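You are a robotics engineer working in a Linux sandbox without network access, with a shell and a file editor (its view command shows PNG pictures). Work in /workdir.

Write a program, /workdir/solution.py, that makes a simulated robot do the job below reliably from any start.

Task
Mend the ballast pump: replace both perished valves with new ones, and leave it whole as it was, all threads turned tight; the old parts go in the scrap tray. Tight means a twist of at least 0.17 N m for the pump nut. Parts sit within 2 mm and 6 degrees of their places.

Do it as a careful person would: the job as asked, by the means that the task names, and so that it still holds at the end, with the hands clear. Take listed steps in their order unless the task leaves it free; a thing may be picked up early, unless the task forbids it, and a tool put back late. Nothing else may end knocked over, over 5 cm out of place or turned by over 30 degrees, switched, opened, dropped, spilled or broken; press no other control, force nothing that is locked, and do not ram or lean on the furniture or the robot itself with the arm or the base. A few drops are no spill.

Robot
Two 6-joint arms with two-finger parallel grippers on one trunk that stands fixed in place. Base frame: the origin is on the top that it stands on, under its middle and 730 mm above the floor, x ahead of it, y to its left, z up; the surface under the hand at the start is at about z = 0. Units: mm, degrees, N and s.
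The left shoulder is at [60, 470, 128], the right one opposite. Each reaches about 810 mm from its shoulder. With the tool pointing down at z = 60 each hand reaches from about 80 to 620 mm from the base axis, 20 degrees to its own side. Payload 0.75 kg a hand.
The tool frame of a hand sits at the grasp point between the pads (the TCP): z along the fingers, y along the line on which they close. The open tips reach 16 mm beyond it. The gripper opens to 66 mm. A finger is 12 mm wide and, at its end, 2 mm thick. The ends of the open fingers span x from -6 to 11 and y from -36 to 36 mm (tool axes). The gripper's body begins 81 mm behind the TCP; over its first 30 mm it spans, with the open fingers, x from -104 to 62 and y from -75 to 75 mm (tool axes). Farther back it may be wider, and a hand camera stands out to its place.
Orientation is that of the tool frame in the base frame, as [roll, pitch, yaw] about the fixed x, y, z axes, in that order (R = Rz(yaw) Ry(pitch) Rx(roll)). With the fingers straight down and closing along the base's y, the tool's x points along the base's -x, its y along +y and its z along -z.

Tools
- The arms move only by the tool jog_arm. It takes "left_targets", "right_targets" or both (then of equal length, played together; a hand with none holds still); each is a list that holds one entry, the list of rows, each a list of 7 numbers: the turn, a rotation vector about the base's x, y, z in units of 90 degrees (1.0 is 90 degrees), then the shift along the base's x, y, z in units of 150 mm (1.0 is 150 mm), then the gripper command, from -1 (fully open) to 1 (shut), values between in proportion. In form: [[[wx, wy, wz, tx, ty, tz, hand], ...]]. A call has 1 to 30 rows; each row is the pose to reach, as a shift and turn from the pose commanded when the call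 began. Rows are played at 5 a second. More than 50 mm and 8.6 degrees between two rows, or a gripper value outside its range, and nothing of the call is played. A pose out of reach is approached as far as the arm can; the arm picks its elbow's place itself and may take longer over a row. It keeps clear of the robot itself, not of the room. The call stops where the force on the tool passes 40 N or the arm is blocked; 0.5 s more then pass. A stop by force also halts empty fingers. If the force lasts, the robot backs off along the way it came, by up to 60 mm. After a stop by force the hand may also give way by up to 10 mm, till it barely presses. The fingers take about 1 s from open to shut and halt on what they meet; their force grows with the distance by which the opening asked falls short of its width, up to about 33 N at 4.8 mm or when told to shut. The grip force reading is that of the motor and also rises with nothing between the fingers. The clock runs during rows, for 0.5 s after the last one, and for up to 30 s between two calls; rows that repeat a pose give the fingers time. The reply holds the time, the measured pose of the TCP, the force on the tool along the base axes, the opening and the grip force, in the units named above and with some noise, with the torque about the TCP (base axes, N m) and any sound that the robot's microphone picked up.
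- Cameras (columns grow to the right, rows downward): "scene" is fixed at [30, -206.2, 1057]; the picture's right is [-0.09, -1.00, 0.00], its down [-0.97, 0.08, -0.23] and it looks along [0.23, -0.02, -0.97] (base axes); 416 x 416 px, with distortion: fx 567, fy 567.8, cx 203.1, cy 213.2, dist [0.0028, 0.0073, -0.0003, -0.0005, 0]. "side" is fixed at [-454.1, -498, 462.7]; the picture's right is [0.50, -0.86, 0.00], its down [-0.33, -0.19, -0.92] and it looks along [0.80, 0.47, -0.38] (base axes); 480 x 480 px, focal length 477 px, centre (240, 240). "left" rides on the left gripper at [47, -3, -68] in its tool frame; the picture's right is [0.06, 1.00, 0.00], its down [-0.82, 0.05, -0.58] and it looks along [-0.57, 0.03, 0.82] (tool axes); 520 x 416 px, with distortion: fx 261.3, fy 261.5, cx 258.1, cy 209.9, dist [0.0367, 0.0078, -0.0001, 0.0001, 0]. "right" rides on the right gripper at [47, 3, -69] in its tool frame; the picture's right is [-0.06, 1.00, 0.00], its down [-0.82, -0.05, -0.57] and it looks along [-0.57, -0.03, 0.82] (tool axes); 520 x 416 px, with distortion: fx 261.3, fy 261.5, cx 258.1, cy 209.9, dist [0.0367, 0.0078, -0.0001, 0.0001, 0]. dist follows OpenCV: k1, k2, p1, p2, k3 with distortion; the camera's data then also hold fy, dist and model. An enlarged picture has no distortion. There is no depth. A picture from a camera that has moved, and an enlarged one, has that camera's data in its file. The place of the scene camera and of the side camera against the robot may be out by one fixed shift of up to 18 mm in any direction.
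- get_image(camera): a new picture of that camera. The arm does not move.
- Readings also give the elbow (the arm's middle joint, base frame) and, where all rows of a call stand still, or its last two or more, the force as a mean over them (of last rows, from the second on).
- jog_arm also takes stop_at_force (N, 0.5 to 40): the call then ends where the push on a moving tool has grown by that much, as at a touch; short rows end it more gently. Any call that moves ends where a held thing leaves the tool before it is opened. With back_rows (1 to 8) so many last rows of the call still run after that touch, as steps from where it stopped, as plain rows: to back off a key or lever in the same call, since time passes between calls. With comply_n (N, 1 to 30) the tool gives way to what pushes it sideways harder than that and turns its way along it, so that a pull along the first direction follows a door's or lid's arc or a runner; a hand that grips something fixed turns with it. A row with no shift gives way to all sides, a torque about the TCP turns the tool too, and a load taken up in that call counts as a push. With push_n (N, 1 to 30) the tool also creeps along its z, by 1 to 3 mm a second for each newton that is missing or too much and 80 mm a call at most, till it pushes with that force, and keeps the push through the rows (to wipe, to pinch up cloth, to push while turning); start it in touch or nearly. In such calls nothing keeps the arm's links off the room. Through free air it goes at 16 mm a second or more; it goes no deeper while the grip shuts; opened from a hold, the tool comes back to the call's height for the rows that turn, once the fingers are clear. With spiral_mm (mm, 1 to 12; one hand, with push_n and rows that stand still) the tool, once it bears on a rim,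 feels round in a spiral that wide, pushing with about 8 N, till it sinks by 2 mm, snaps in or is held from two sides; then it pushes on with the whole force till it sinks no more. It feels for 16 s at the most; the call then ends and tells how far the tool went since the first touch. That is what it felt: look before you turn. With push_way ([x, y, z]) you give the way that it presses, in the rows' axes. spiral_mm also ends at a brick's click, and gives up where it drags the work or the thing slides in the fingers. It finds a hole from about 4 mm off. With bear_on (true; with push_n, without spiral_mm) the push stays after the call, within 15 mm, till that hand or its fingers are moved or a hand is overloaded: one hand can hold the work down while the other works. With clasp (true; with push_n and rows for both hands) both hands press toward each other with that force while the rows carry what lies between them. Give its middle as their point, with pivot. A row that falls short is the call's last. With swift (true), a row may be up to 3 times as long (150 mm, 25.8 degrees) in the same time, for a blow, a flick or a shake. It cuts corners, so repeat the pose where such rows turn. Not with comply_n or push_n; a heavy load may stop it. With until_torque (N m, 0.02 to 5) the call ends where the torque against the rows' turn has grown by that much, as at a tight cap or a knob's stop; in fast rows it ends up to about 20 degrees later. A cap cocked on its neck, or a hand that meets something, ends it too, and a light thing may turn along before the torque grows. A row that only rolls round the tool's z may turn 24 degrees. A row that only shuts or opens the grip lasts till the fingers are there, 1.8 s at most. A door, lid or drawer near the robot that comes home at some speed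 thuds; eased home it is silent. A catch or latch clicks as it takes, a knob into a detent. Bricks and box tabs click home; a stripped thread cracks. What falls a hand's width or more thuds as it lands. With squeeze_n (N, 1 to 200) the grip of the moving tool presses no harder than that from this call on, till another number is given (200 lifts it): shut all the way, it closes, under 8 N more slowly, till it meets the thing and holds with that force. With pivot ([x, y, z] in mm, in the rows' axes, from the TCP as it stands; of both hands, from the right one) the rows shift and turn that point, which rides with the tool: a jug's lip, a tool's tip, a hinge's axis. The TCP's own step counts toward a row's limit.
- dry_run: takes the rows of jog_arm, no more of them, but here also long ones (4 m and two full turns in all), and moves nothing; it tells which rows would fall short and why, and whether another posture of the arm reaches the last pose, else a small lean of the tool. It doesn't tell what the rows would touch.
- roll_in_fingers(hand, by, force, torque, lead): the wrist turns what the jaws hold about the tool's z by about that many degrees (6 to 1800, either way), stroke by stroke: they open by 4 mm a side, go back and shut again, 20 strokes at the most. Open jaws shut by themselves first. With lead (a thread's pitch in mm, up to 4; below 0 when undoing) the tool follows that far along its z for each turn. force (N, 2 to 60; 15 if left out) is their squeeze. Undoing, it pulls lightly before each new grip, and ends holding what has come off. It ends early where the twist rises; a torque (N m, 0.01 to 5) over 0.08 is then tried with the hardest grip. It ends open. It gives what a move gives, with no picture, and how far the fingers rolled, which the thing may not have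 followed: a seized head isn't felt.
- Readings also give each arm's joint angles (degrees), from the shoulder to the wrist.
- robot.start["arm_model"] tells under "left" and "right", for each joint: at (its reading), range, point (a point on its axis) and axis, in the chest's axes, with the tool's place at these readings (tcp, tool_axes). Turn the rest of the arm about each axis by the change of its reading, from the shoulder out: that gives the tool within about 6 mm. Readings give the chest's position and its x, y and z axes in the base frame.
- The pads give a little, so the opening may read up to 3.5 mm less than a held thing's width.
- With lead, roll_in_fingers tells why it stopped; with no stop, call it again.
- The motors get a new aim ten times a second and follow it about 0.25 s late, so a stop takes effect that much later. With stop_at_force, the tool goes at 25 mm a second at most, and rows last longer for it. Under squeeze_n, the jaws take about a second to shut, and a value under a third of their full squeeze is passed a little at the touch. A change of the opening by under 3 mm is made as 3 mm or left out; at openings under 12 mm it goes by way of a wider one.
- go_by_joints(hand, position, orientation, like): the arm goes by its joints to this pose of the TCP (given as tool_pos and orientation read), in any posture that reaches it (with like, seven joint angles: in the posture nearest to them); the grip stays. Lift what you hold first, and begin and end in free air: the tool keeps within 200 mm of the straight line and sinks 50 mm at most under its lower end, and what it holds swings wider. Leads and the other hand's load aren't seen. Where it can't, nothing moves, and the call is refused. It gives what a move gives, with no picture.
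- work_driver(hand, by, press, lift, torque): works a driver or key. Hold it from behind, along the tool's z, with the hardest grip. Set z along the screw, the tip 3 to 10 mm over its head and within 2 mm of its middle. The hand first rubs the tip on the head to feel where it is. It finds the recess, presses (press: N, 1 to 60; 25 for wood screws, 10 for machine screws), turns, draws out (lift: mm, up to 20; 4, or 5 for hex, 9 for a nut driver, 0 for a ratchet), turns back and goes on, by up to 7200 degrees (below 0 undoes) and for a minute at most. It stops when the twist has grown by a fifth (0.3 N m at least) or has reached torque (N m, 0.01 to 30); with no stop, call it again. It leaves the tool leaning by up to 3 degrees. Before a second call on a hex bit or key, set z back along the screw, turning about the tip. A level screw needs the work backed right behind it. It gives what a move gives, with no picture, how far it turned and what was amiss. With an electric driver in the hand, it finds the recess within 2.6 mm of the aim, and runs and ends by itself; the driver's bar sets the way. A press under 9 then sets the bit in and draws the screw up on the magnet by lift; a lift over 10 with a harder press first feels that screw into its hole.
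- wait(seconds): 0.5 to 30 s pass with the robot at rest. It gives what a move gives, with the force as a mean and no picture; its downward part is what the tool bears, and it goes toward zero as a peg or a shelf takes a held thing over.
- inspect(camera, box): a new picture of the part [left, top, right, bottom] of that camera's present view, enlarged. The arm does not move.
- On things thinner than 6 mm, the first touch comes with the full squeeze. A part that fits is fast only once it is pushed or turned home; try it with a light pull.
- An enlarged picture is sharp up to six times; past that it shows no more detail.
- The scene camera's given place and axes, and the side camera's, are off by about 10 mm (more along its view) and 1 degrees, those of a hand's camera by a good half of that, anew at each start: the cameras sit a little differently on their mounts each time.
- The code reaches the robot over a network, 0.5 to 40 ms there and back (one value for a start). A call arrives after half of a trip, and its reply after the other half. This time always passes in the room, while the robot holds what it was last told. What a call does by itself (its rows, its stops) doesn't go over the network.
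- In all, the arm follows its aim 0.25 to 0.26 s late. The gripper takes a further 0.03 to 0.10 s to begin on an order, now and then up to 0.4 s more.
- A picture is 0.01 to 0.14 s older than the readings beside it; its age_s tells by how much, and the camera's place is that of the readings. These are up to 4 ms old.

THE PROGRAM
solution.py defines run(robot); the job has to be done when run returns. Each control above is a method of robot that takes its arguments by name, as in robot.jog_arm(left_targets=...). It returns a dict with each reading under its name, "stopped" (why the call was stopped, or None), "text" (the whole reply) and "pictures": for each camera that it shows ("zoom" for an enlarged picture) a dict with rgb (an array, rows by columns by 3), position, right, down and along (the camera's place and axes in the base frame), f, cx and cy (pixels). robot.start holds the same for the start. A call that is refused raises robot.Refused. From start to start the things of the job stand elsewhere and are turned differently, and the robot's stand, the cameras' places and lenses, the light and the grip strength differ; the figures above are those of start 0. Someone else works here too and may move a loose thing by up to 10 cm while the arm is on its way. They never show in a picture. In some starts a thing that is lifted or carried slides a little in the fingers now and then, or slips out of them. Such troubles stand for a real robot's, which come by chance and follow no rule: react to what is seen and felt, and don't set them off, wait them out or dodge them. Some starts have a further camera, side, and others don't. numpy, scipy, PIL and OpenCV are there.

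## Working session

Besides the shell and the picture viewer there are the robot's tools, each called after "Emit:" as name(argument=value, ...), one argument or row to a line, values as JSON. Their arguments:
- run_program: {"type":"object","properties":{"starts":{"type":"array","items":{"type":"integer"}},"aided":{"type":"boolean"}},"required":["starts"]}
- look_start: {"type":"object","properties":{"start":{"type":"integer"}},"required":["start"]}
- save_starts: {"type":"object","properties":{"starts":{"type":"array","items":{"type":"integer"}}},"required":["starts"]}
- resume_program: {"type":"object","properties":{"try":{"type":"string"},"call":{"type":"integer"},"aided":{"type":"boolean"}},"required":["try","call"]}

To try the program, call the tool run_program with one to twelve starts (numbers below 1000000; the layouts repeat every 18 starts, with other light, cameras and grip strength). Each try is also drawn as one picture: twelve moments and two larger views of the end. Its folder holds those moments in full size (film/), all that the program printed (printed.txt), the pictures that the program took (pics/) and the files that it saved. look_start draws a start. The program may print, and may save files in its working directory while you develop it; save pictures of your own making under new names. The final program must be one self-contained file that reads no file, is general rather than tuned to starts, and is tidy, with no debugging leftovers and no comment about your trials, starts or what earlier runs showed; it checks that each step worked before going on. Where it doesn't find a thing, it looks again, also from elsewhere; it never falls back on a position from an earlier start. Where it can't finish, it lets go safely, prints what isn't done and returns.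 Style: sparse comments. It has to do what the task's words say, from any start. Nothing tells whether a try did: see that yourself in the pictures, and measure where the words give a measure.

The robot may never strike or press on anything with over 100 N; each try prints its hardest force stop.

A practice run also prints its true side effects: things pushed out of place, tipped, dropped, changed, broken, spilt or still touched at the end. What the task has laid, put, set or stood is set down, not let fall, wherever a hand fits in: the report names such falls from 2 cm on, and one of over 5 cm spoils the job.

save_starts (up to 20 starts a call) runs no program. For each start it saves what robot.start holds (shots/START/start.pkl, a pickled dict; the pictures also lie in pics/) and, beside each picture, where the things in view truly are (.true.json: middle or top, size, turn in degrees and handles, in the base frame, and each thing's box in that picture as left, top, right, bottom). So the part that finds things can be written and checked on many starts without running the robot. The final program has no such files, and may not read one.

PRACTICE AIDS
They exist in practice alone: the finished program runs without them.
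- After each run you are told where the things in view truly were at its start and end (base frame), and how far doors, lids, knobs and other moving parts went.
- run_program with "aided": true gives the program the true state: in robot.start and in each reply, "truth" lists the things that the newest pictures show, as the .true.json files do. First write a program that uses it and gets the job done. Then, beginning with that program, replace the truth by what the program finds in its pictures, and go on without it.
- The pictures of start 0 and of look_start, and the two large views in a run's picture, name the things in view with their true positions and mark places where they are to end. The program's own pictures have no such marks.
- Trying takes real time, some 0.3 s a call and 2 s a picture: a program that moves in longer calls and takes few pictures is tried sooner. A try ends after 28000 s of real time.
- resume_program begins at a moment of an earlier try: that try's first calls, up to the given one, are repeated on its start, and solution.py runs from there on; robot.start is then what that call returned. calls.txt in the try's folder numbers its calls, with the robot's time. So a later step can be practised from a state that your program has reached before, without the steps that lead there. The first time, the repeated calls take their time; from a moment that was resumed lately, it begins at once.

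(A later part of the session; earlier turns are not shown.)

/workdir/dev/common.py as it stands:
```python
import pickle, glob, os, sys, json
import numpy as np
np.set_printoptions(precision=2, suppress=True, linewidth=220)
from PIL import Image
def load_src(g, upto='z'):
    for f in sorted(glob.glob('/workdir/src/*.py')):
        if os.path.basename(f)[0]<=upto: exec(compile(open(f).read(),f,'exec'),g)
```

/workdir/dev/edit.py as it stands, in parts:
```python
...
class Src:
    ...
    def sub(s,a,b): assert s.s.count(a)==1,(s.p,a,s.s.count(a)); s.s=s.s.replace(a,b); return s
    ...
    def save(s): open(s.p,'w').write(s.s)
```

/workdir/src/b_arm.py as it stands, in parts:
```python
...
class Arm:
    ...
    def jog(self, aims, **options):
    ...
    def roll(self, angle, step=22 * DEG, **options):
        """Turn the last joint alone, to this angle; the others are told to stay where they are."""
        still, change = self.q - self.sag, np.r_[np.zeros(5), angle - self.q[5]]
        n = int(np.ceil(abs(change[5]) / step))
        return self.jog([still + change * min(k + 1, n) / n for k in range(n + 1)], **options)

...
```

```bash
cd /workdir && cat src/e_room.py mk.sh dev/wrap.py dev/x3.py dev/edit.py dev/stats.py dev/lg.sh
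```

```text
class Eye:
    """The hand camera; its pictures are placed by the arm's joint angles."""

    def __init__(self, robot, arm):
        self.robot, self.arm = robot, arm
        self.mount = inverse(arm.pose) @ Picture(robot.start["pictures"][arm.side]).camera
        self.mat = np.zeros(3)

    def look(self, box=None):
        side = self.arm.side
        if box is None:
            picture = Picture(self.robot.get_image(camera=side)["pictures"][side])
        else:
            picture = Picture(self.robot.inspect(camera=side, box=box)["pictures"]["zoom"])
        picture.q, picture.width = self.arm.q, self.arm.width
        return self.register(picture)

    def register(self, picture):
        picture.camera = self.arm.chain(picture.q + self.arm.offsets)[0] @ self.mount
        picture.wedges, picture.mat = finger_wedges(self.mount, picture.width), self.mat
        return picture

    def calibrate(self, views, guess):
        """Find the joints' offsets, and the pose of a thing on the bench, from views of that thing.

        A view holds the joint angles and the thing's pose in the camera's axes."""
        def misses(x):
            rows = [x[:6] / (np.array([1, 0.5, 0.5, 2, 2, 3]) * DEG)]
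            for q, seen in views:
                found = self.arm.chain(q + x[:6])[0] @ self.mount @ seen
                noise = spread(0.6, 0.15) * max(1, np.linalg.norm(seen[:3, 3]) / 280) ** 2
                rows.append(six(inverse(found) @ flat(x[6], x[7], 0, x[8])) / noise)
            return np.concatenate(rows)

        x = np.r_[self.arm.offsets, guess[:2, 3], yaw_of(guess)]
        for turn in range(8):
            miss, slope = linearised(misses, x)
            weight = 1 / np.sqrt(1 + (miss / 3) ** 2 * (turn > 1))
            x = x - np.linalg.lstsq(slope * weight[:, None], miss * weight, rcond=None)[0]
        self.arm.offsets = x[:6]
        return flat(x[6], x[7], 0, x[8])


# ---------------------------------------------------------------- the bench

class Bench:
    """A map of the bare mat. Elsewhere stands something unknown, the taller the wider it is."""

    CELL = 4.0

    def __init__(self):
        axes = np.arange(-140, 560, self.CELL), np.arange(-520, 200, self.CELL)
        self.cells = lattice(*axes, [0]).reshape(*map(len, axes), 3)
        self.bare = np.zeros(self.cells.shape[:2], bool)
        self.edge = np.zeros(self.bare.shape)

    def note(self, picture, known, clear_only=False):
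        """Enter what the picture shows beside the known solids."""
        rays, pixels = unit(self.cells - picture.eye), picture.pixels(self.cells)
        seen = picture.clear(pixels, 8) & (rays[..., 2] < -0.6)
        grown = [Solid(s.paint, s.half + 5, s.at, s.round) for s in known]
        seen[seen] = cast(grown, picture.eye, rays[seen]) < 0
        mat = resemblance(picture.tints(pixels), "mat") > 0.12
        self.bare = self.bare | seen & mat if clear_only else np.where(seen, mat, self.bare)
        self.bare |= np.min([distance(known, self.cells + (0, 0, z)) for z in (5, 70)], 0) < 12
        wide = cv2.erode(self.bare.astype(np.uint8), np.ones((5, 5)))
        labels = cv2.connectedComponents(wide, connectivity=4)[1]
        main = labels == np.bincount(labels[labels > 0], minlength=2).argmax()
        bare = self.bare & (cv2.dilate(main.astype(np.uint8), np.ones((7, 7))) > 0)
        taken = cv2.morphologyEx((~bare).astype(np.uint8), cv2.MORPH_OPEN, np.ones((3, 3)))
        outside, inside = (cv2.distanceTransform(mask, cv2.DIST_L2, 5) for mask in (1 - taken, taken))
        self.edge = np.clip(outside - inside, -100, 100) * self.CELL

    def sample(self, field, points):
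        index = np.rint((points[..., :2] - self.cells[0, 0, :2]) / self.CELL).astype(int)
        return field[np.clip(index[..., 0], 0, len(field) - 1), np.clip(index[..., 1], 0, field.shape[1] - 1)]

    def clearance(self, points, known):
        edge = self.sample(self.edge, points)
        unknown = np.maximum(edge, 0.35 * (points[..., 2] - 20 + 2.7 * edge))
        return np.minimum(unknown, distance(known, points))

    def room_for(self, points, yaws, places, known):
        """The least clearance of the points when turned by each yaw and moved to each place."""
        least, levels = np.inf, np.floor(points[:, 2] / 4) * 4
        for z in np.unique(levels):
            field = self.clearance(self.cells + (0, 0, z), known)
            turned = np.array([carry(flat(0, 0, 0, yaw), points[levels == z]) for yaw in yaws])
            least = np.minimum(least, self.sample(field, turned[:, None] + places[:, None]).min(-1))
        return least


# ---------------------------------------------------------------- the parts

PAD = 3.3


class Part:
    """A loose thing. It is on the "bench", the "pump", the "tray" or in the "hand"; at is its pose there.

    seat is its pose on the pump, grip the height of the pads over its base, width what the
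    shut fingers read on it and entry the height of its base where it meets stud or socket."""

    def __init__(self, name, shape, seat=None, grip=0.0, width=0.0, entry=STUD_TOP, pad=PAD):
        self.name, self.shape, self.seat = name, shape, seat
        self.grip, self.width, self.entry = grip, width, entry
        self.pads = pose((pad, 0, 11))
        self.round = shape[0].round
        self.on, self.at = "pump", seat
        self.spot = self.frame = self.gripped = None

    @property
    def opening(self):
        return self.width + (12 if self.round else 16)

    @property
    def depth(self):
        return self.entry - self.seat[2, 3]

    def grasp(self, heading, lean=0.0, along=0.0):
        """The tool's pose on the part, in the part's axes."""
        middle = downward(0, along, self.grip + 5 * abs(np.sin(lean)), heading)
        return middle @ pose(turn=(0, lean, 0)) @ inverse(self.pads)

    def footprint(self):
        box = corners(self.shape)
        return lattice(*[np.linspace(low, high, int((high - low) / 10) + 2)
                         for low, high in zip(box.min(0)[:2], box.max(0)[:2])], [6])
#!/bin/bash
# mk.sh [extra python lines...] : dev build ; mk.sh final : final build
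cd /workdir
if [ "$1" = final ]; then cat src/*.py > solution.py; else { cat src/*.py dev/wrap.py; for a in "$@"; do if [ -f "$a" ]; then cat "$a"; else echo "$a"; fi; done; } > solution.py; fi
python3 -c "import ast;ast.parse(open('solution.py').read())"


# ======================================================================= dev wrapper
import pickle, time, sys, traceback, os
np.set_printoptions(precision=2, suppress=True, linewidth=220)
S6=np.array([1,1,1,DEG,DEG,DEG])
_out=open(globals().get('LOGNAME','log.txt'),'w')
def say(*a): print(*a,file=_out,flush=True)
def fm(v,n=1): return '['+' '.join(f'{x:.{n}f}' for x in np.ravel(v))+']'
def pf(T): return fm(T[:3,3])+' t'+fm(T[:2,2]/DEG)+' y%.1f'%(yaw_of(T)/DEG)
_J=[None]; _depth=[0]
class Proxy:
    def __init__(s,robot): s.r=robot; s.start=robot.start; s.Refused=robot.Refused; s.n=0; s.truth=None; s.f=None if type(robot).__name__=='Replay' else open('calls.pkl','wb'); s.keep(('start',{},robot.start))
    def keep(s,c):
        if s.f is None: return
        r=dict(c[2]); r['pictures']={k:{**v,'rgb':cv2.imencode('.png',np.asarray(v['rgb'],np.uint8))[1]} for k,v in r.get('pictures',{}).items()}
        pickle.dump((c[0],c[1],r),s.f); s.f.flush()
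    def __getattr__(s,name):
        def f(**k):
            r=getattr(s.r,name)(**k); s.n+=1; s.keep((name,k,r)); s.truth=r.get('truth') or s.truth
            t=r.get('text','')
            for l in t.split('\n'):
                if any(w in l.lower() for w in('sound','click','thud','crack','heard','short','reach')): say('   !!',l[:200])
            return r
        return f
def _truth(name):
    j=_J[0]; return [(t['centre'],t['yaw'],t['tilt']) for t in (j.robot.truth or []) if name in t['name'] and 'centre' in t and 'gearbox' not in t['name']]
_jog=Arm.jog
def _logjog(s,aims,**o):
    r=_jog(s,aims,**o); j=_J[0]
    if j is not None and s is j.arm:
        P=inverse(j.pump); want=s.chain(aims[-1]+s.sag+s.offsets)[0]
        say('  '*_depth[0]+f'#{j.robot.n} {s.reply.get("time")}s',pf(P@s.pose),'j6 %.1f/%.1f'%(s.q[5]/DEG,aims[-1][5]/DEG),'F',fm(s.force),'T %.2f'%s.twist,'w',s.width,s.squeeze,o or '',r or '')
    return r
Arm.jog=_logjog
_fit=Fit.__init__
def _logfit(s,picture,shape,guess,slack,others=(),reach=8):
    _fit(s,picture,shape,guess,slack,others,reach); j=_J[0]
    say('  '*_depth[0]+f'fit #{j.robot.n if j else 0} {shape[0].paint} share %.2f n %d'%(s.share,s.count),'d',fm(six(inverse(guess)@s.pose)/S6),'at',pf(s.pose))
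    if 'ONFIT' in globals(): ONFIT(s,picture,shape,others)
Fit.__init__=_logfit
def _traced(name,f):
    def g(s,*a,**k):
        say('  '*_depth[0]+'>',name,*[x.name for x in a if isinstance(x,Part)]); _depth[0]+=1; t=time.process_time()
        try:
            r=f(s,*a,**k)
            for x in a:
                if isinstance(x,Part) and x.on: say('  '*_depth[0]+'=',name,x.name,x.on,pf(x.at),r if isinstance(r,(bool,np.bool_,float)) else '','cpu %.1f'%(time.process_time()-t),_truth(x.name) if name in('locate','let_go','check_hold','spot_in','stroke') else '')
            return r
        except Trouble as e: say('  '*_depth[0]+'TROUBLE in',name,e); raise
        finally: _depth[0]-=1
    return g
for _n,_f in list(vars(Job).items()):
    if callable(_f) and _n[0]!='_' and _n not in('steps','where','assembly','loose','placed','holds','turned','nut_grasp','persist','refresh','measure','solids','go','rise','over','overview','wound_back','travel','pump_views'): setattr(Job,_n,_traced(_n,_f))
_ch=Job.check_hold
def _chk(s,part):
    g=part.gripped; _ch(s,part)
    if part.gripped is not g: say('SLID',part.name,'#%d'%s.robot.n,fm(six(part.gripped@inverse(g))/S6),fm(part.gripped[:3,3]-g[:3,3]))
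Job.check_hold=_chk
_ti=Job.tighten
def _tig(s,nut):
    T=[]; j=s.arm.jog
    def jj(*a,**k): r=j(*a,**k); T.append(s.arm.twist*(s.arm.opening==0)); return r
    s.arm.jog=jj
    try: _ti(s,nut)
    finally: del s.arm.jog; say('TIGHT %.2f/%d'%(np.convolve(T,np.ones(3)/3).max(),np.count_nonzero(T)))
Job.tighten=_tig
class _P(pickle.Pickler):
    def persistent_id(s,o):
        if isinstance(o,Proxy): return 'robot'
        if isinstance(o,type) and globals().get(o.__name__) is o and o.__name__!='Rotation': return 'c'+o.__name__
        for n in('PLATE','HEAD','BAR','NUT','TRAY'):
            if o is globals()[n]: return 'c'+n
def load_job(path,robot):
    class U(pickle.Unpickler):
        def persistent_load(s,i): return robot if i=='robot' else globals()[i[1:]]
    return U(open(path,'rb')).load()
def run(robot):
    robot=Proxy(robot); first=0; res=globals().get('RESUME'); status='ok'
    if res:
        job,n=load_job(f'/workdir/runs/{res[0]}/step{res[1]}.pkl',robot); first=res[1]; robot.n=n
    else: job=Job(robot)
    _J[0]=job
    try:
        for k,(text,step,args) in enumerate(job.steps()):
            if k<first: continue
            if k>=globals().get('LAST',99): break
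            if robot.f: _P(open(f'step{k}.pkl','wb')).dump((job,robot.n))
            say(f'==== STEP {k} at call {robot.n}: {text}')
            job.persist(step,args)
            if k==0: say('mount',pf(job.eye.mount),'offsets',fm(job.arm.offsets/DEG,2),'pump',pf(job.pump))
        if robot.f: _P(open(f'step{k if k>=globals().get("LAST",99) else k+1}.pkl','wb')).dump((job,robot.n))
        if 'EXTRA' in globals(): EXTRA(job)
    except Exception as e:
        status=f'step {k} {type(e).__name__}: {e}'; say(traceback.format_exc())
        if type(robot.r).__name__=='Replay': raise
        job.eye.look(); robot.get_image(camera='scene')
    say('END',status); print('END',status)
# practice only: let parts go during the lift
import random
_done=set(); _take0=Job.take; _rng=random.Random()
def _take(s,part):
    key=(id(part),part.spot is None)
    if part.on=='hand' or key in _done or not globals().get('DROP',lambda s,p:True)(s,part): return _take0(s,part)
    _done.add(key); go=s.go; z0=[None]; H=_rng.uniform(*globals().get('DROPH',(25,42))); fell=[False]; origin=part.on
    def drop():
        fell[0]=True; s.arm.grip(s.arm.width+4); s.arm.grip(0); s.robot.wait(seconds=1.5); s.eye.look()
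        say('SLID dropped',part.name,'from',origin,'%.0f'%(s.arm.pose[2,3]-z0[0]),_truth(part.name))
    def go2(*t,**o):
        if part.on=='hand' and z0[0] is None: z0[0]=s.arm.pose[2,3]
        go(*t,**o)
        if part.on=='hand' and not fell[0] and s.arm.pose[2,3]-z0[0]>H-5: drop()
    s.go=go2
    try: _take0(s,part)
    finally: del s.go
    if not fell[0]: go(shifted(s.arm.pose,z=z0[0]+H-s.arm.pose[2,3]),step=12); drop(); raise Trouble('dropped')
Job.take=_take
import re
class Src:
    def __init__(s,p): s.p='/workdir/'+p; s.s=open(s.p).read()
    def sub(s,a,b): assert s.s.count(a)==1,(s.p,a,s.s.count(a)); s.s=s.s.replace(a,b); return s
    def fn(s,name,new):
        ind='    ' if f'\n    def {name}(' in s.s else ''
        a=s.s.index(f'\n{ind}def {name}(')+1
        m=re.search(r'\n\n(    def |    # |    @|\n\S)' if ind else r'\n\n\n',s.s[a:]); b=a+m.start() if m else len(s.s)-1
        s.s=s.s[:a]+new.strip('\n')+s.s[b:] if new else s.s[:a]+s.s[b+(2 if ind else 3):]; return s
    def save(s): open(s.p,'w').write(s.s)
"""per-run summary: tries per mount, troubles, slides"""
import sys,re,glob
for run in sorted(sum([glob.glob(f'/workdir/runs/{a}*') for a in sys.argv[1:]],[])):
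    L=open(run+'/log.txt').read().split('\n'); out=[]; step=None; inm=False; tries=0; last=None; ev=[]; bills=0; strokes=0; Fmax=0
    for l in L:
        s=l.strip()
        if s.startswith('==== STEP'): step=int(s.split()[2])
        if s.startswith('> mount'): inm=True; tries=0
        if inm and s.startswith('> lower'): tries+=1
        if inm and s.startswith('> take'): pass
        if s.startswith('= take'): tries=0
        if s.startswith('= mount') or s.startswith('TROUBLE in mount'): inm=False; out.append(f"{step}:{tries}")
        if s.startswith('TROUBLE'):
            m=s.split(' ',3)[3]
            if m!=last: ev.append(f'[{step}] {m}')
            last=m
        elif s.startswith('#'):
            last=None
            f=re.search(r'F \[(.*?)\]',s); Fmax=max(Fmax,abs(float(f.group(1).split()[2])))
            if 'stopped' in s and 'torque' not in s.split('stopped')[1]: ev.append(f'[{step}] '+s.split()[0]+' '+s.split('stopped')[1][-45:])
        if s.startswith('!!'): ev.append(f'[{step}] '+s[:90])
        if s.startswith('= locate') and 'False' in s: ev.append(f'[{step}] moved {s[9:60]}')
        if s.startswith('= bill_turn'): bills+=1
        if s.startswith('SLID'): ev.append(f'[{step}] '+s)
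        if s.startswith('TIGHT'): out.append(s[6:])
    print(run.split('/')[-1],L[-2][:80],'| tries',' '.join(out),'| bills',bills,'Fz',Fmax)
    for e in ev: print('     ',e)
#!/bin/bash
# lg.sh RUN FIRSTSTEP [LASTSTEP]
awk -v a=$2 -v b=${3:-$2} '/^==== STEP/{k=$3} k>=a&&k<=b' /workdir/runs/$1/log.txt | sed 's/^ *//' | cut -c1-${W:-170}
```

```bash
cd /workdir && python3 - <<'E'
import sys; sys.path.insert(0,'dev')
from edit import Src
Src('src/b_arm.py').sub('''        n = int(np.ceil(abs(change[5]) / step))
        return self.jog([still + change * min(k + 1, n) / n for k in range(n + 1)], **options)''',
'''        n = int(abs(change[5]) / step) + 1
        return self.jog([still + change * min(k, n) / n for k in range(n + 2)], **options)''').save()
E
./mk.sh && echo ok
```

```text
ok
```

Emit:
run_program(
  starts=[11],
  aided=true,
)

```text
start 11: the program ran to its end; ended at 701 s after 447 calls; force stops 0; side effects: pump worn is still touched; pump worn is still touched; picture: runs/019_start11/film.png
truly, at the start (base frame, mm): new valve middle [131.0, -236.0, 12.0], turned 31.0 degrees; new valve middle [-10.0, -136.0, 12.0], turned -104.0 degrees; valve plate middle [220.0, -100.0, 52.0], turned -90.0 degrees; pump head middle [212.0, -100.0, 70.0], turned -90.0 degrees; clamp bar middle [220.0, -100.0, 86.0], turned -90.0 degrees; pump nut middle [220.0, -55.0, 96.0], turned -90.0 degrees; pump nut middle [220.0, -145.0, 96.0], turned -90.0 degrees; scrap tray top [238.0, -293.0, 4.0], turned 97.0 degrees; large gear middle [240.0, 446.0, 38.0], turned -90.0 degrees; large gear middle [240.0, 524.0, 38.0], turned -90.0 degrees; gear holder middle [240.0, 485.0, 10.0], turned -90.0 degrees; scrap tray middle [238.0, -293.0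, 11.0], turned -83.0 degrees; leaflet middle [477.0, -181.0, 133.0], turned -87.0 degrees; bearing bar middle [360.0, 290.0, 17.0], turned -90.0 degrees; bar rest middle [360.0, 310.0, 7.0], turned -90.0 degrees; leaflet middle [539.0, 320.0, 133.0], turned -90.0 degrees
truly, at the end (base frame, mm): new valve middle [131.0, -236.0, 12.0], turned 31.0 degrees; new valve middle [-10.0, -136.0, 12.0], turned -104.0 degrees; valve plate middle [132.0, 21.0, 7.0], turned -150.0 degrees; pump head middle [65.0, -167.0, 11.0], turned -120.0 degrees; clamp bar middle [300.0, 21.0, 5.0], turned -30.0 degrees; pump nut middle [312.0, -255.0, 7.0], turned -144.0 degrees; pump nut middle [107.0, -293.0, 7.0], turned 100.0 degrees; perished valve middle [238.0, -272.0, 24.0], turned -159.0 degrees; perished valve middle [253.0, -279.0, 16.0], turned -179.0 degrees; scrap tray top [239.0, -293.0, 4.0], turned 97.0 degrees; scrap tray middle [239.0, -293.0, 11.0], turned -83.0 degrees; leaflet middle [477.0, -181.0, 133.0], turned -87.0 degrees; large gear middle [240.0, 446.0, 38.0], turned -90.0 degrees; large gear middle [240.0, 524.0, 38.0], turned -90.0 degrees; gear holder middle [240.0, 485.0, 10.0], turned -90.0 degrees; beacon mast middle [272.0, -607.0, 31.0], turned -90.0 degrees
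Mishap: the perished valve does not come down
Mishap: the perished valve does not come down
Mishap: the perished valve does not come down
Mishap: the perished valve does not come down
Mishap: the perished valve does not come down
Mishap: the perished valve does not come down
END step 7 Trouble: it went wrong too often
```

```bash
cd /workdir && dev/lg.sh 019_start11 6 7 | grep -v '^fit' | sed -n 1,150p | cut -c1-200
```

```text
==== STEP 6 at call 277: scrap a perished valve
> scrap perished valve
> take perished valve
> reach_for perished valve
> best_grasp perished valve
= best_grasp perished valve pump [0.0 -17.0 38.0] t[0.0 0.0] y0.0  cpu 0.0 
#278 461.8s [-83.6 123.6 156.1] t[-0.3 -0.3] y-149.6 j6 48.8/48.5 F [-0.9 -0.2 -4.7] T 0.01 w 27.2 0.0  
#279 464.5s [0.2 -14.3 161.1] t[0.3 0.5] y-90.2 j6 -25.9/-26.6 F [3.3 7.3 2.4] T -0.02 w 27.2 0.0  
#280 465.8s [0.4 -14.4 138.1] t[-0.1 -0.2] y-89.8 j6 -26.4/-26.8 F [0.6 0.6 3.2] T -0.05 w 27.2 0.1  
> see_pump
#282 467.2s [0.6 -14.1 93.1] t[0.0 0.2] y-89.7 j6 -26.4/-26.1 F [0.2 0.6 2.5] T -0.01 w 27.2 0.1  
> see_pump
> descend
#284 468.4s [0.7 -14.0 80.0] t[-0.1 -0.1] y-89.9 j6 -26.1/-25.6 F [-0.5 0.8 2.3] T 0.02 w 27.2 0.0  
> lower
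#285 469.7s [0.6 -14.0 74.2] t[-0.2 -0.1] y-90.1 j6 -25.9/-25.4 F [0.7 -0.2 3.1] T 0.05 w 27.2 0.0  
#286 471.0s [0.6 -13.8 68.8] t[-0.1 -0.0] y-90.1 j6 -25.9/-25.4 F [1.1 0.9 2.4] T 0.00 w 27.2 0.0  
#287 472.4s [0.4 -13.5 63.9] t[-0.1 -0.1] y-90.1 j6 -25.9/-25.4 F [0.7 1.0 2.6] T 0.04 w 27.2 0.0  
= reach_for perished valve pump [0.0 -17.0 38.0] t[0.0 0.0] y0.0  cpu 0.2 
> close_on perished valve
#288 473.5s [0.1 -13.4 63.6] t[-0.0 -0.0] y-90.5 j6 -25.4/-25.5 F [0.5 2.2 -1.0] T 0.00 w 14.4 33.2  
= close_on perished valve pump [0.0 -17.0 38.0] t[0.0 0.0] y0.0  cpu 0.0 
#289 475.0s [0.1 -13.4 73.3] t[-0.1 -0.1] y-90.4 j6 -25.5/-25.5 F [1.0 0.4 -4.3] T -0.05 w 14.4 32.6  
#290 476.5s [-0.1 -13.3 83.2] t[-0.0 -0.0] y-90.4 j6 -25.4/-25.5 F [0.3 0.9 -4.2] T -0.04 w 14.4 33.3  
= take perished valve hand [3.6 -0.0 25.6] t[0.0 0.0] y-90.0  cpu 0.2 
> plan_spot perished valve
= plan_spot perished valve hand [3.6 -0.0 25.6] t[0.0 0.0] y-90.0  cpu 0.5 
#291 479.2s [0.3 -12.2 154.6] t[-0.0 -0.1] y-90.4 j6 -25.4/-25.1 F [1.0 0.6 -4.2] T 0.03 w 14.4 33.0  
#292 482.7s [26.9 -182.7 174.1] t[0.7 0.7] y179.6 j6 43.9/43.6 F [4.7 4.2 0.4] T 0.06 w 14.4 33.2  
> locate scrap tray
= locate scrap tray bench [223.9 -282.5 0.0] t[0.0 0.0] y7.0 True cpu 0.2 [([238.0, -293.0, 11.0], -83.0, 0)]
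> set_down perished valve
#294 484.0s [25.8 -182.6 153.0] t[-0.6 -0.3] y-179.8 j6 43.3/42.9 F [0.2 1.0 3.1] T 0.04 w 14.4 33.0  
#295 486.2s [29.1 -180.4 74.7] t[-0.1 0.3] y-179.8 j6 43.0/42.9 F [0.4 -0.4 4.2] T -0.05 w 14.4 33.0  
> check_hold perished valve
= check_hold perished valve hand [3.1 0.0 25.9] t[0.1 0.0] y-90.0  cpu 0.1 [([245.0, -280.0, 62.0], -179.0, 1)]
#297 487.4s [26.8 -181.1 57.6] t[-0.3 0.1] y-179.8 j6 43.2/43.1 F [0.7 0.1 3.7] T 0.01 w 14.4 32.6  
> lower
#298 488.7s [27.2 -180.4 49.8] t[-0.2 0.1] y-179.8 j6 43.2/43.2 F [0.8 1.1 3.3] T 0.03 w 14.4 32.9  
#299 490.0s [26.7 -180.4 42.4] t[-0.3 0.1] y-179.9 j6 43.4/43.2 F [0.0 0.3 3.7] T -0.00 w 14.4 32.6  
#300 491.3s [26.5 -180.5 36.5] t[-0.2 0.1] y-179.8 j6 43.3/43.0 F [-0.4 0.9 3.1] T -0.04 w 14.4 32.5  
#301 492.6s [26.6 -180.6 32.1] t[-0.3 0.1] y-179.9 j6 43.3/43.0 F [-0.6 0.1 3.2] T -0.02 w 14.4 33.0  
#302 493.7s [27.0 -180.7 29.9] t[-0.3 0.1] y-179.8 j6 43.2/43.0 F [0.8 1.0 3.0] T -0.00 w 14.4 33.1  
#303 494.8s [27.2 -180.1 28.5] t[-0.3 0.2] y-179.8 j6 43.2/43.1 F [0.2 0.4 7.6] T -0.01 w 14.4 33.2  
#304 495.9s [27.3 -179.9 28.4] t[-0.2 0.3] y-179.8 j6 43.2/43.1 F [0.0 0.1 12.3] T -0.02 w 14.4 33.3  
> let_go perished valve
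#305 497.1s [27.3 -180.0 27.6] t[-0.2 0.2] y-179.8 j6 43.2/43.0 F [2.3 0.9 -2.7] T -0.01 w 26.6 0.1  
#306 499.0s [27.2 -180.2 58.1] t[-0.0 0.5] y-179.8 j6 43.1/43.0 F [1.3 0.3 -5.5] T 0.03 w 26.6 0.1  
= let_go perished valve bench [244.4 -279.5 4.0] t[0.0 0.0] y-89.9  cpu 0.0 [([244.0, -280.0, 16.0], -179.0, 0)]
= set_down perished valve bench [244.4 -279.5 4.0] t[0.0 0.0] y-89.9  cpu 0.1 
= scrap perished valve tray [20.7 0.6 4.0] t[0.0 0.0] y-96.8  cpu 1.2 
==== STEP 7 at call 307: scrap a perished valve
> scrap perished valve
> take perished valve
> reach_for perished valve
> best_grasp perished valve
= best_grasp perished valve pump [0.0 17.0 38.0] t[0.0 0.0] y0.0  cpu 0.0 
#308 501.6s [28.0 -180.1 155.8] t[-0.1 0.6] y-179.8 j6 43.1/43.1 F [1.1 0.6 -5.1] T 0.01 w 26.6 0.1  
#309 505.1s [3.0 20.5 149.1] t[-0.3 -0.6] y-90.2 j6 -24.2/-24.2 F [-2.4 -7.9 -2.6] T -0.01 w 26.6 0.1  
#310 506.2s [-0.8 19.4 138.2] t[-0.1 0.0] y-89.7 j6 -24.3/-23.9 F [4.0 7.3 0.6] T -0.01 w 26.6 0.0  
> see_pump
#312 507.6s [0.6 20.4 94.5] t[0.1 0.3] y-90.4 j6 -23.9/-23.9 F [0.1 1.3 2.9] T 0.02 w 26.6 0.1  
> see_pump
> descend
#314 508.8s [-0.4 20.9 80.6] t[-0.1 -0.0] y-90.0 j6 -24.0/-24.2 F [-0.4 1.2 2.7] T -0.02 w 26.6 0.1  
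> lower
#315 510.1s [-0.7 20.3 73.1] t[-0.1 -0.0] y-89.7 j6 -24.3/-24.2 F [0.3 2.0 2.8] T 0.00 w 26.6 0.0  
#316 511.4s [-0.8 20.2 67.3] t[-0.1 -0.0] y-89.7 j6 -24.3/-24.1 F [0.2 1.5 2.6] T 0.00 w 26.6 0.0  
#317 512.7s [-0.8 19.8 62.2] t[-0.1 -0.0] y-89.7 j6 -24.3/-24.1 F [-0.4 -1.2 3.2] T -0.01 w 26.6 0.1  
#318 513.8s [-1.0 20.2 61.6] t[-0.2 -0.2] y-89.7 j6 -24.3/-24.1 F [-2.6 -7.2 -1.1] T 0.01 w 26.6 0.0  
#319 515.0s [-0.6 20.5 61.6] t[-0.0 -0.1] y-90.1 j6 -23.8/-23.8 F [3.4 6.7 -1.0] T 0.03 w 26.6 0.0  
= reach_for perished valve pump [0.0 17.0 38.0] t[0.0 0.0] y0.0  cpu 0.2 
> close_on perished valve
#320 516.1s [0.1 21.2 61.3] t[0.2 0.2] y-90.1 j6 -23.8/-23.9 F [1.7 4.5 4.1] T 0.00 w 14.4 33.2  
= close_on perished valve pump [0.0 17.0 38.0] t[0.0 0.0] y0.0  cpu 0.0 
#321 517.6s [0.3 21.3 69.9] t[0.3 0.5] y-89.8 j6 -24.1/-24.2 F [-0.1 -0.4 -4.2] T -0.01 w 14.4 33.0  
#322 519.1s [0.6 20.8 80.1] t[0.3 0.3] y-89.8 j6 -24.1/-24.0 F [-0.2 0.4 -4.2] T -0.04 w 14.4 32.5  
= take perished valve hand [4.2 -0.0 23.3] t[0.0 0.0] y-90.0  cpu 0.2 
> plan_spot perished valve
= plan_spot perished valve hand [4.2 -0.0 23.3] t[0.0 0.0] y-90.0  cpu 0.7 
#323 521.9s [0.7 21.7 155.1] t[0.5 0.6] y-89.8 j6 -24.1/-24.4 F [-0.9 0.7 -4.1] T -0.00 w 14.4 32.9  
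#324 525.7s [-12.3 -185.8 173.8] t[0.4 1.0] y-179.5 j6 48.8/49.2 F [3.5 5.1 1.4] T -0.01 w 14.4 33.1  
> locate scrap tray
> spot_in scrap tray
= spot_in scrap tray bench [239.4 -292.7 0.0] t[0.0 0.0] y-82.9 True cpu 0.2 [([238.0, -293.0, 11.0], -83.0, 0)]
= locate scrap tray bench [239.4 -292.7 0.0] t[0.0 0.0] y-82.9 False cpu 0.4 [([238.0, -293.0, 11.0], -83.0, 0)]
> plan_spot perished valve
= plan_spot perished valve hand [4.2 -0.0 23.3] t[0.0 0.0] y-90.0  cpu 0.7 
#326 530.3s [17.1 -169.9 163.7] t[-0.7 -0.9] y-90.3 j6 -42.8/-43.0 F [-2.4 -2.3 -0.5] T -0.02 w 14.4 33.2  
> locate scrap tray
= locate scrap tray bench [238.3 -292.5 -1.3] t[0.0 0.0] y-83.1 True cpu 0.2 [([238.0, -293.0, 11.0], -83.0, 0)]
> set_down perished valve
#328 531.6s [16.4 -168.8 158.3] t[0.1 0.3] y-89.9 j6 -43.1/-43.1 F [4.0 4.8 2.8] T 0.03 w 14.4 33.0  
#329 533.8s [14.9 -169.4 71.1] t[-0.4 -0.1] y-89.8 j6 -43.2/-42.7 F [-0.6 1.3 3.1] T -0.00 w 14.4 32.8  
> check_hold perished valve
= check_hold perished valve hand [3.0 0.1 23.8] t[0.2 -0.0] y-90.0  cpu 0.1 [([235.0, -273.0, 60.0], -90.0, 0), ([244.0, -280.0, 16.0], -179.0, 0)]
#331 534.9s [16.5 -170.2 56.2] t[-0.2 -0.4] y-90.7 j6 -42.2/-42.3 F [0.9 1.0 3.8] T -0.01 w 14.4 33.2  
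> lower
#332 536.2s [15.0 -169.5 48.5] t[-0.1 -0.1] y-89.9 j6 -42.9/-43.1 F [0.8 1.2 4.2] T 0.01 w 14.4 32.9  
#333 537.8s [15.8 -168.1 43.2] t[0.0 0.3] y-90.0 j6 -42.9/-42.9 F [-0.5 2.5 12.7] T 0.03 w 14.4 32.9  
TROUBLE in set_down the perished valve does not come down
TROUBLE in scrap the perished valve does not come down
> recover
#334 540.5s [17.2 -169.0 155.9] t[0.5 0.8] y-90.0 j6 -43.2/-42.9 F [-0.5 0.9 -4.2] T -0.02 w 14.4 33.2  
> scrap perished valve
> take perished valve
= take perished valve hand [3.0 0.1 23.8] t[0.2 -0.0] y-90.0  cpu 0.0 
> plan_spot perished valve
= plan_spot perished valve hand [3.0 0.1 23.8] t[0.2 -0.0] y-90.0  cpu 0.7 
#335 542.3s [15.8 -169.3 170.0] t[-0.0 -0.1] y-89.9 j6 -42.9/-42.8 F [0.0 -0.5 -4.8] T 0.03 w 14.4 32.8  
> locate scrap tray
= locate scrap tray bench [238.3 -292.5 -1.1] t[0.0 0.0] y-83.1 True cpu 0.2 [([238.0, -293.0, 11.0], -83.0, 0)]
> set_down perished valve
#337 543.6s [15.9 -170.5 153.6] t[-0.6 -0.6] y-90.0 j6 -43.1/-43.1 F [0.2 0.4 3.5] T -0.01 w 14.4 32.8  
#338 545.8s [15.4 -170.0 72.4] t[-0.3 -0.4] y-89.9 j6 -42.9/-42.8 F [1.8 -0.7 3.5] T -0.01 w 14.4 32.7  
> check_hold perished valve
= check_hold perished valve hand [2.9 0.1 23.9] t[0.2 -0.0] y-90.0  cpu 0.1 [([235.0, -274.0, 61.0], -90.0, 0), ([246.0, -281.0, 16.0], -179.0, 0)]
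#340 547.0s [16.4 -169.9 57.8] t[-0.2 -0.1] y-89.8 j6 -43.3/-43.1 F [-0.5 1.0 3.6] T 0.02 w 14.4 32.4  
> lower
#341 548.5s [15.8 -170.3 48.4] t[-0.1 -0.0] y-89.8 j6 -43.3/-42.6 F [0.7 -0.8 4.0] T 0.07 w 14.4 32.8  
#342 549.8s [16.4 -168.0 43.1] t[0.1 0.4] y-89.9 j6 -43.1/-42.6 F [0.3 1.1 12.8] T 0.01 w 14.4 33.0  
TROUBLE in set_down the perished valve does not come down
TROUBLE in scrap the perished valve does not come down
> recover
#343 552.5s [17.6 -168.4 156.3] t[0.6 0.8] y-90.2 j6 -42.8/-42.6 F [-0.2 0.1 -4.4] T 0.01 w 14.4 33.5  
> choose_spot perished valve
> plan_parking
> plan_spot perished valve
= plan_spot perished valve hand [2.9 0.1 23.9] t[0.2 -0.0] y-90.0  cpu 1.2 
#344 558.2s [-91.6 13.4 167.9] t[-0.3 -0.4] y29.6 j6 -131.6/-132.0 F [-1.0 -7.6 -2.3] T -0.03 w 14.4 33.1  
= choose_spot perished valve hand [2.9 0.1 23.9] t[0.2 -0.0] y-90.0  cpu 1.4 
> park perished valve
> set_down perished valve
#346 559.5s [-90.1 9.9 158.6] t[0.3 -0.3] y30.5 j6 -132.4/-132.5 F [0.9 7.9 1.5] T -0.02 w 14.4 33.2  
#347 561.6s [-91.2 8.9 70.3] t[-0.0 0.1] y30.1 j6 -132.1/-132.0 F [-0.5 0.0 2.2] T -0.05 w 14.4 32.9  
> check_hold perished valve
= check_hold perished valve hand [3.0 0.0 23.5] t[0.2 0.0] y-90.0  cpu 0.1 [([132.0, -89.0, 58.0], 30.0, 1)]
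#349 562.8s [-91.0 10.4 53.0] t[-0.0 0.2] y30.1 j6 -132.1/-132.0 F [0.5 1.1 2.7] T -0.01 w 14.4 33.1  
> lower
#350 564.3s [-90.9 10.7 43.9] t[-0.1 0.1] y30.0 j6 -132.0/-132.0 F [-0.3 1.6 3.4] T -0.01 w 14.4 32.3  
#351 565.6s [-90.8 11.2 35.9] t[-0.0 0.2] y30.0 j6 -132.0/-132.1 F [-0.7 1.7 2.4] T 0.00 w 14.4 33.2  
#352 567.0s [-90.9 10.9 29.3] t[-0.1 0.1] y30.0 j6 -132.0/-132.1 F [-0.3 0.9 2.4] T -0.01 w 14.4 33.5  
#353 568.1s [-90.7 10.9 26.4] t[-0.1 0.1] y29.9 j6 -132.0/-132.1 F [-0.2 0.8 3.2] T -0.03 w 14.4 33.1  
#354 569.2s [-91.0 11.6 23.9] t[-0.0 0.3] y30.0 j6 -132.0/-132.1 F [0.7 1.0 7.9] T -0.03 w 14.4 32.9  
#355 570.3s [-91.0 11.9 23.9] t[0.0 0.4] y30.0 j6 -132.0/-132.1 F [0.7 2.9 15.1] T -0.04 w 14.4 33.3  
> let_go perished valve
#356 571.4s [-90.7 11.7 23.3] t[0.1 0.4] y29.9 j6 -131.9/-131.9 F [-1.0 -3.2 -1.1] T -0.02 w 26.6 0.0  
#357 573.4s [-90.2 13.5 52.5] t[0.2 0.5] y29.9 j6 -131.8/-131.9 F [0.5 -0.3 -3.8] T -0.01 w 26.6 0.1  
= let_go perished valve bench [132.0 -86.3 0.0] t[0.0 0.0] y119.9  cpu 0.0 [([133.0, -86.0, 12.0], 30.0, 0)]
= set_down perished valve bench [132.0 -86.3 0.0] t[0.0 0.0] y119.9  cpu 0.1 
```

View /workdir/runs/019_start11/film.png

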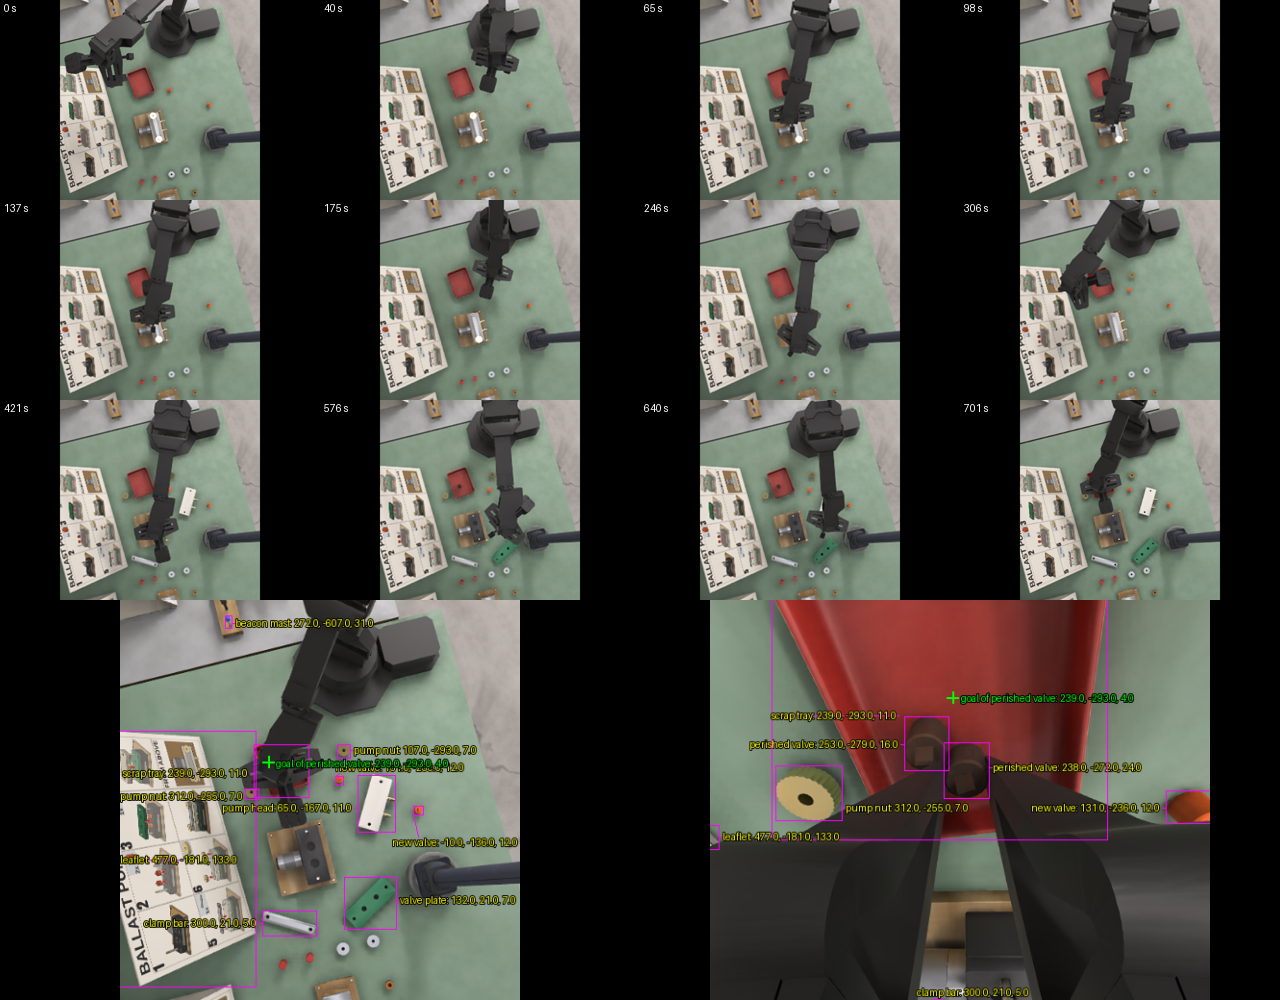

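```bash
cd /workdir && dev/lg.sh 019_start11 0 | grep -n 'red\|tray' | cut -c1-200; grep -n 'fit.*red' runs/019_start11/log.txt | sed 's/  */ /g' | cut -c1-170 | head -20; cat dev/replay.py; grep -h 'fit.* red' runs/01[67]*/log.txt | awk '{print $5,$7}' | sort -n | tr '\n' ';'
```

```text
1:==== STEP 0 at call 0: find the pump, the new valves and the tray
39:> spot_in scrap tray
40:fit #25 red share 0.93 n 28 d [-6.1 5.9 -0.0 -0.0 -0.0 -3.1] at [224.1 -284.1 -0.0] t[-0.1 0.0] y6.9
41:= spot_in scrap tray bench [224.1 -284.1 0.0] t[0.0 0.0] y6.9 True cpu 1.1 [([238.0, -293.0, 11.0], -83.0, 0)]
40: fit #25 red share 0.93 n 28 d [-6.1 5.9 -0.0 -0.0 -0.0 -3.1] at [224.1 -284.1 -0.0] t[-0.1 0.0] y6.9
552: fit #293 red share 0.62 n 40 d [-0.0 1.6 0.0 -0.0 0.0 0.1] at [223.9 -282.5 0.0] t[0.0 0.0] y7.0
611: fit #325 red share 0.29 n 20 d [0.0 0.1 0.0 -0.0 -0.0 0.1] at [223.9 -282.4 0.0] t[-0.0 0.0] y7.1
613: fit #325 red share 0.88 n 57 d [-2.0 3.4 -1.8 0.0 0.1 0.1] at [239.4 -292.7 -1.8] t[0.0 -0.1] y-82.9
620: fit #327 red share 1.00 n 67 d [-0.3 -1.0 -1.3 0.0 0.0 -0.2] at [238.3 -292.5 -1.3] t[-0.0 -0.0] y-83.1
644: fit #336 red share 1.00 n 67 d [-0.0 0.0 -1.1 -0.0 -0.0 0.0] at [238.3 -292.5 -1.1] t[0.0 0.0] y-83.1
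725: fit #374 red share 0.98 n 63 d [-0.2 0.1 -1.0 -0.0 -0.0 -0.1] at [238.4 -292.3 -1.0] t[0.0 0.0] y-83.1
751: fit #385 red share 1.00 n 67 d [-0.1 0.3 -1.0 -0.0 -0.0 0.0] at [238.6 -292.2 -1.0] t[0.0 0.0] y-83.1
836: fit #427 red share 0.98 n 64 d [0.0 0.4 -1.0 0.0 -0.0 -0.1] at [239.1 -292.2 -1.0] t[-0.0 0.0] y-83.2
861: fit #437 red share 1.00 n 67 d [0.1 -0.1 -1.2 -0.0 -0.0 0.0] at [239.0 -292.3 -1.2] t[-0.0 0.0] y-83.2
"""python3 dev/replay.py RUN [step] [last] : run the current source on a logged try"""
import sys; sys.path.insert(0,'/workdir/dev')
from common import *
import cv2
def load_calls(run):
    f=open(f'/workdir/runs/{run}/calls.pkl','rb'); C=[]
    while True:
        try: C.append(pickle.load(f))
        except EOFError: return C
def decoded(r): return {**r,'pictures':{k:{**v,'rgb':cv2.imdecode(v['rgb'],1)} for k,v in r['pictures'].items()}}
class Done(BaseException): pass
class Replay:
    replay=True
    class Refused(Exception): pass
    def __init__(s,run,k=0): s.C=load_calls(run); s.k=k; s.start=decoded(s.C[0][2])
    def __getattr__(s,name):
        def f(**kw):
            while True:
                s.k+=1
                if s.k>=len(s.C): raise Done('log ended')
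                if s.C[s.k][0]==name: return decoded(s.C[s.k][2])
                if name=='jog_arm': s.k-=1; j=s.k; 
                if name=='jog_arm':
                    while s.C[j][0]!='jog_arm' and j>0: j-=1
                    return decoded(s.C[j][2])
        return f
def overlay(g,picture,fit,shape,path,scale=2):
    im=np.clip(picture.soft,0,255).astype(np.uint8); im=cv2.resize(im,None,fx=scale,fy=scale,interpolation=cv2.INTER_CUBIC)
    if hasattr(fit,'good') and len(fit.good)==len(fit.trace.points):
        for p,ok in zip(picture.pixels(g['carry'](fit.pose,fit.trace.points)),fit.good): cv2.circle(im,tuple(int(v) for v in p*scale),1,(0,255,0) if ok else (255,0,0),-1)
    cv2.putText(im,'%s %.2f %d'%(shape[0].paint,fit.share,fit.count),(5,40),0,0.8,(255,255,0),2)
    Image.fromarray(im).save(path)
def setup(g):
    g['LOGNAME']='/tmp/replay.txt'; load_src(g); exec(compile(open('/workdir/dev/wrap.py').read(),'/workdir/dev/wrap.py','exec'),g)
def job_at(g,run,step):
    R=Replay(run); P=g['Proxy'](R); job,n=g['load_job'](f'/workdir/runs/{run}/step{step}.pkl',P)
    first=min(int(f[4:-4]) for f in os.listdir(f'/workdir/runs/{run}') if f.startswith('step'))
    R.base=g['load_job'](f'/workdir/runs/{run}/step{first}.pkl',P)[1]; R.k=n-R.base; P.n=n; g['_J'][0]=job
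    return job,R
if __name__=='__main__':
    g=globals(); setup(g); run_=sys.argv[1]; step=int(sys.argv[2]) if len(sys.argv)>2 else 0; last=int(sys.argv[3]) if len(sys.argv)>3 else step+1
    os.system('rm -rf /tmp/fits; mkdir -p /tmp/fits'); cnt=[0]
    job,R=job_at(g,run_,step)
    def ONFIT(f,p,shape,others): cnt[0]+=1; overlay(g,p,f,shape,f'/tmp/fits/{R.k+R.base:04d}_{cnt[0]:03d}.png')
    try:
        for k,(text,fn,args) in enumerate(job.steps()):
            if step<=k<last: say('==== STEP',k,text); fn(*args)
    except (Done,Trouble) as e: print('END',e)
0.15 4;0.25 18;0.26 19;0.28 21;0.60 39;0.65 41;0.68 19;0.74 50;0.77 10;0.78 18;0.78 52;0.79 26;0.82 61;0.83 19;0.84 59;0.87 59;0.88 14;0.88 61;0.89 16;0.91 30;0.92 23;0.92 65;0.93 67;0.94 67;0.96 67;0.96 73;0.97 28;0.97 39;0.97 63;0.97 64;0.97 66;0.97 66;0.97 68;0.97 70;0.98 53;0.98 62;0.98 64;0.99 67;0.99 68;1.00 20;1.00 29;1.00 37;1.00 57;1.00 62;1.00 62;1.00 63;1.00 65;1.00 65;1.00 65;1.00 65;1.00 66;1.00 67;1.00 69;1.00 69;1.00 76;
```

```bash
cd /workdir && for p in red orange brass steel white green brown; do echo -n "$p: "; for r in runs/01[679]*; do awk -v p=$p '/> (locate|spot_in)/{f=1} /= (locate|spot_in)|TROUBLE/{f=0} f&&$1=="fit"&&$3==p{printf "%.1f\n",$5-0.049}' $r/log.txt; done | sort -n | uniq -c | awk '{printf "%s:%s ",$2,$1}'; echo; done; grep -l 'not in the hand\|does not come along' runs/*/log.txt
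```

```text
red: 0.1:1 0.2:4 0.6:4 0.7:5 0.8:8 0.9:23 1.0:20 
orange: -0.0:5 0.9:2 1.0:101 
brass: -0.0:1 0.3:2 0.5:5 0.6:9 0.7:16 0.8:30 0.9:38 1.0:2 
steel: -0.0:1 0.6:1 1.0:51 
white: -0.0:2 0.0:1 0.9:38 1.0:11 
green: -0.0:17 0.0:1 0.1:5 0.2:2 0.3:5 0.6:1 0.7:25 0.8:27 
brown: 1.0:6 
```

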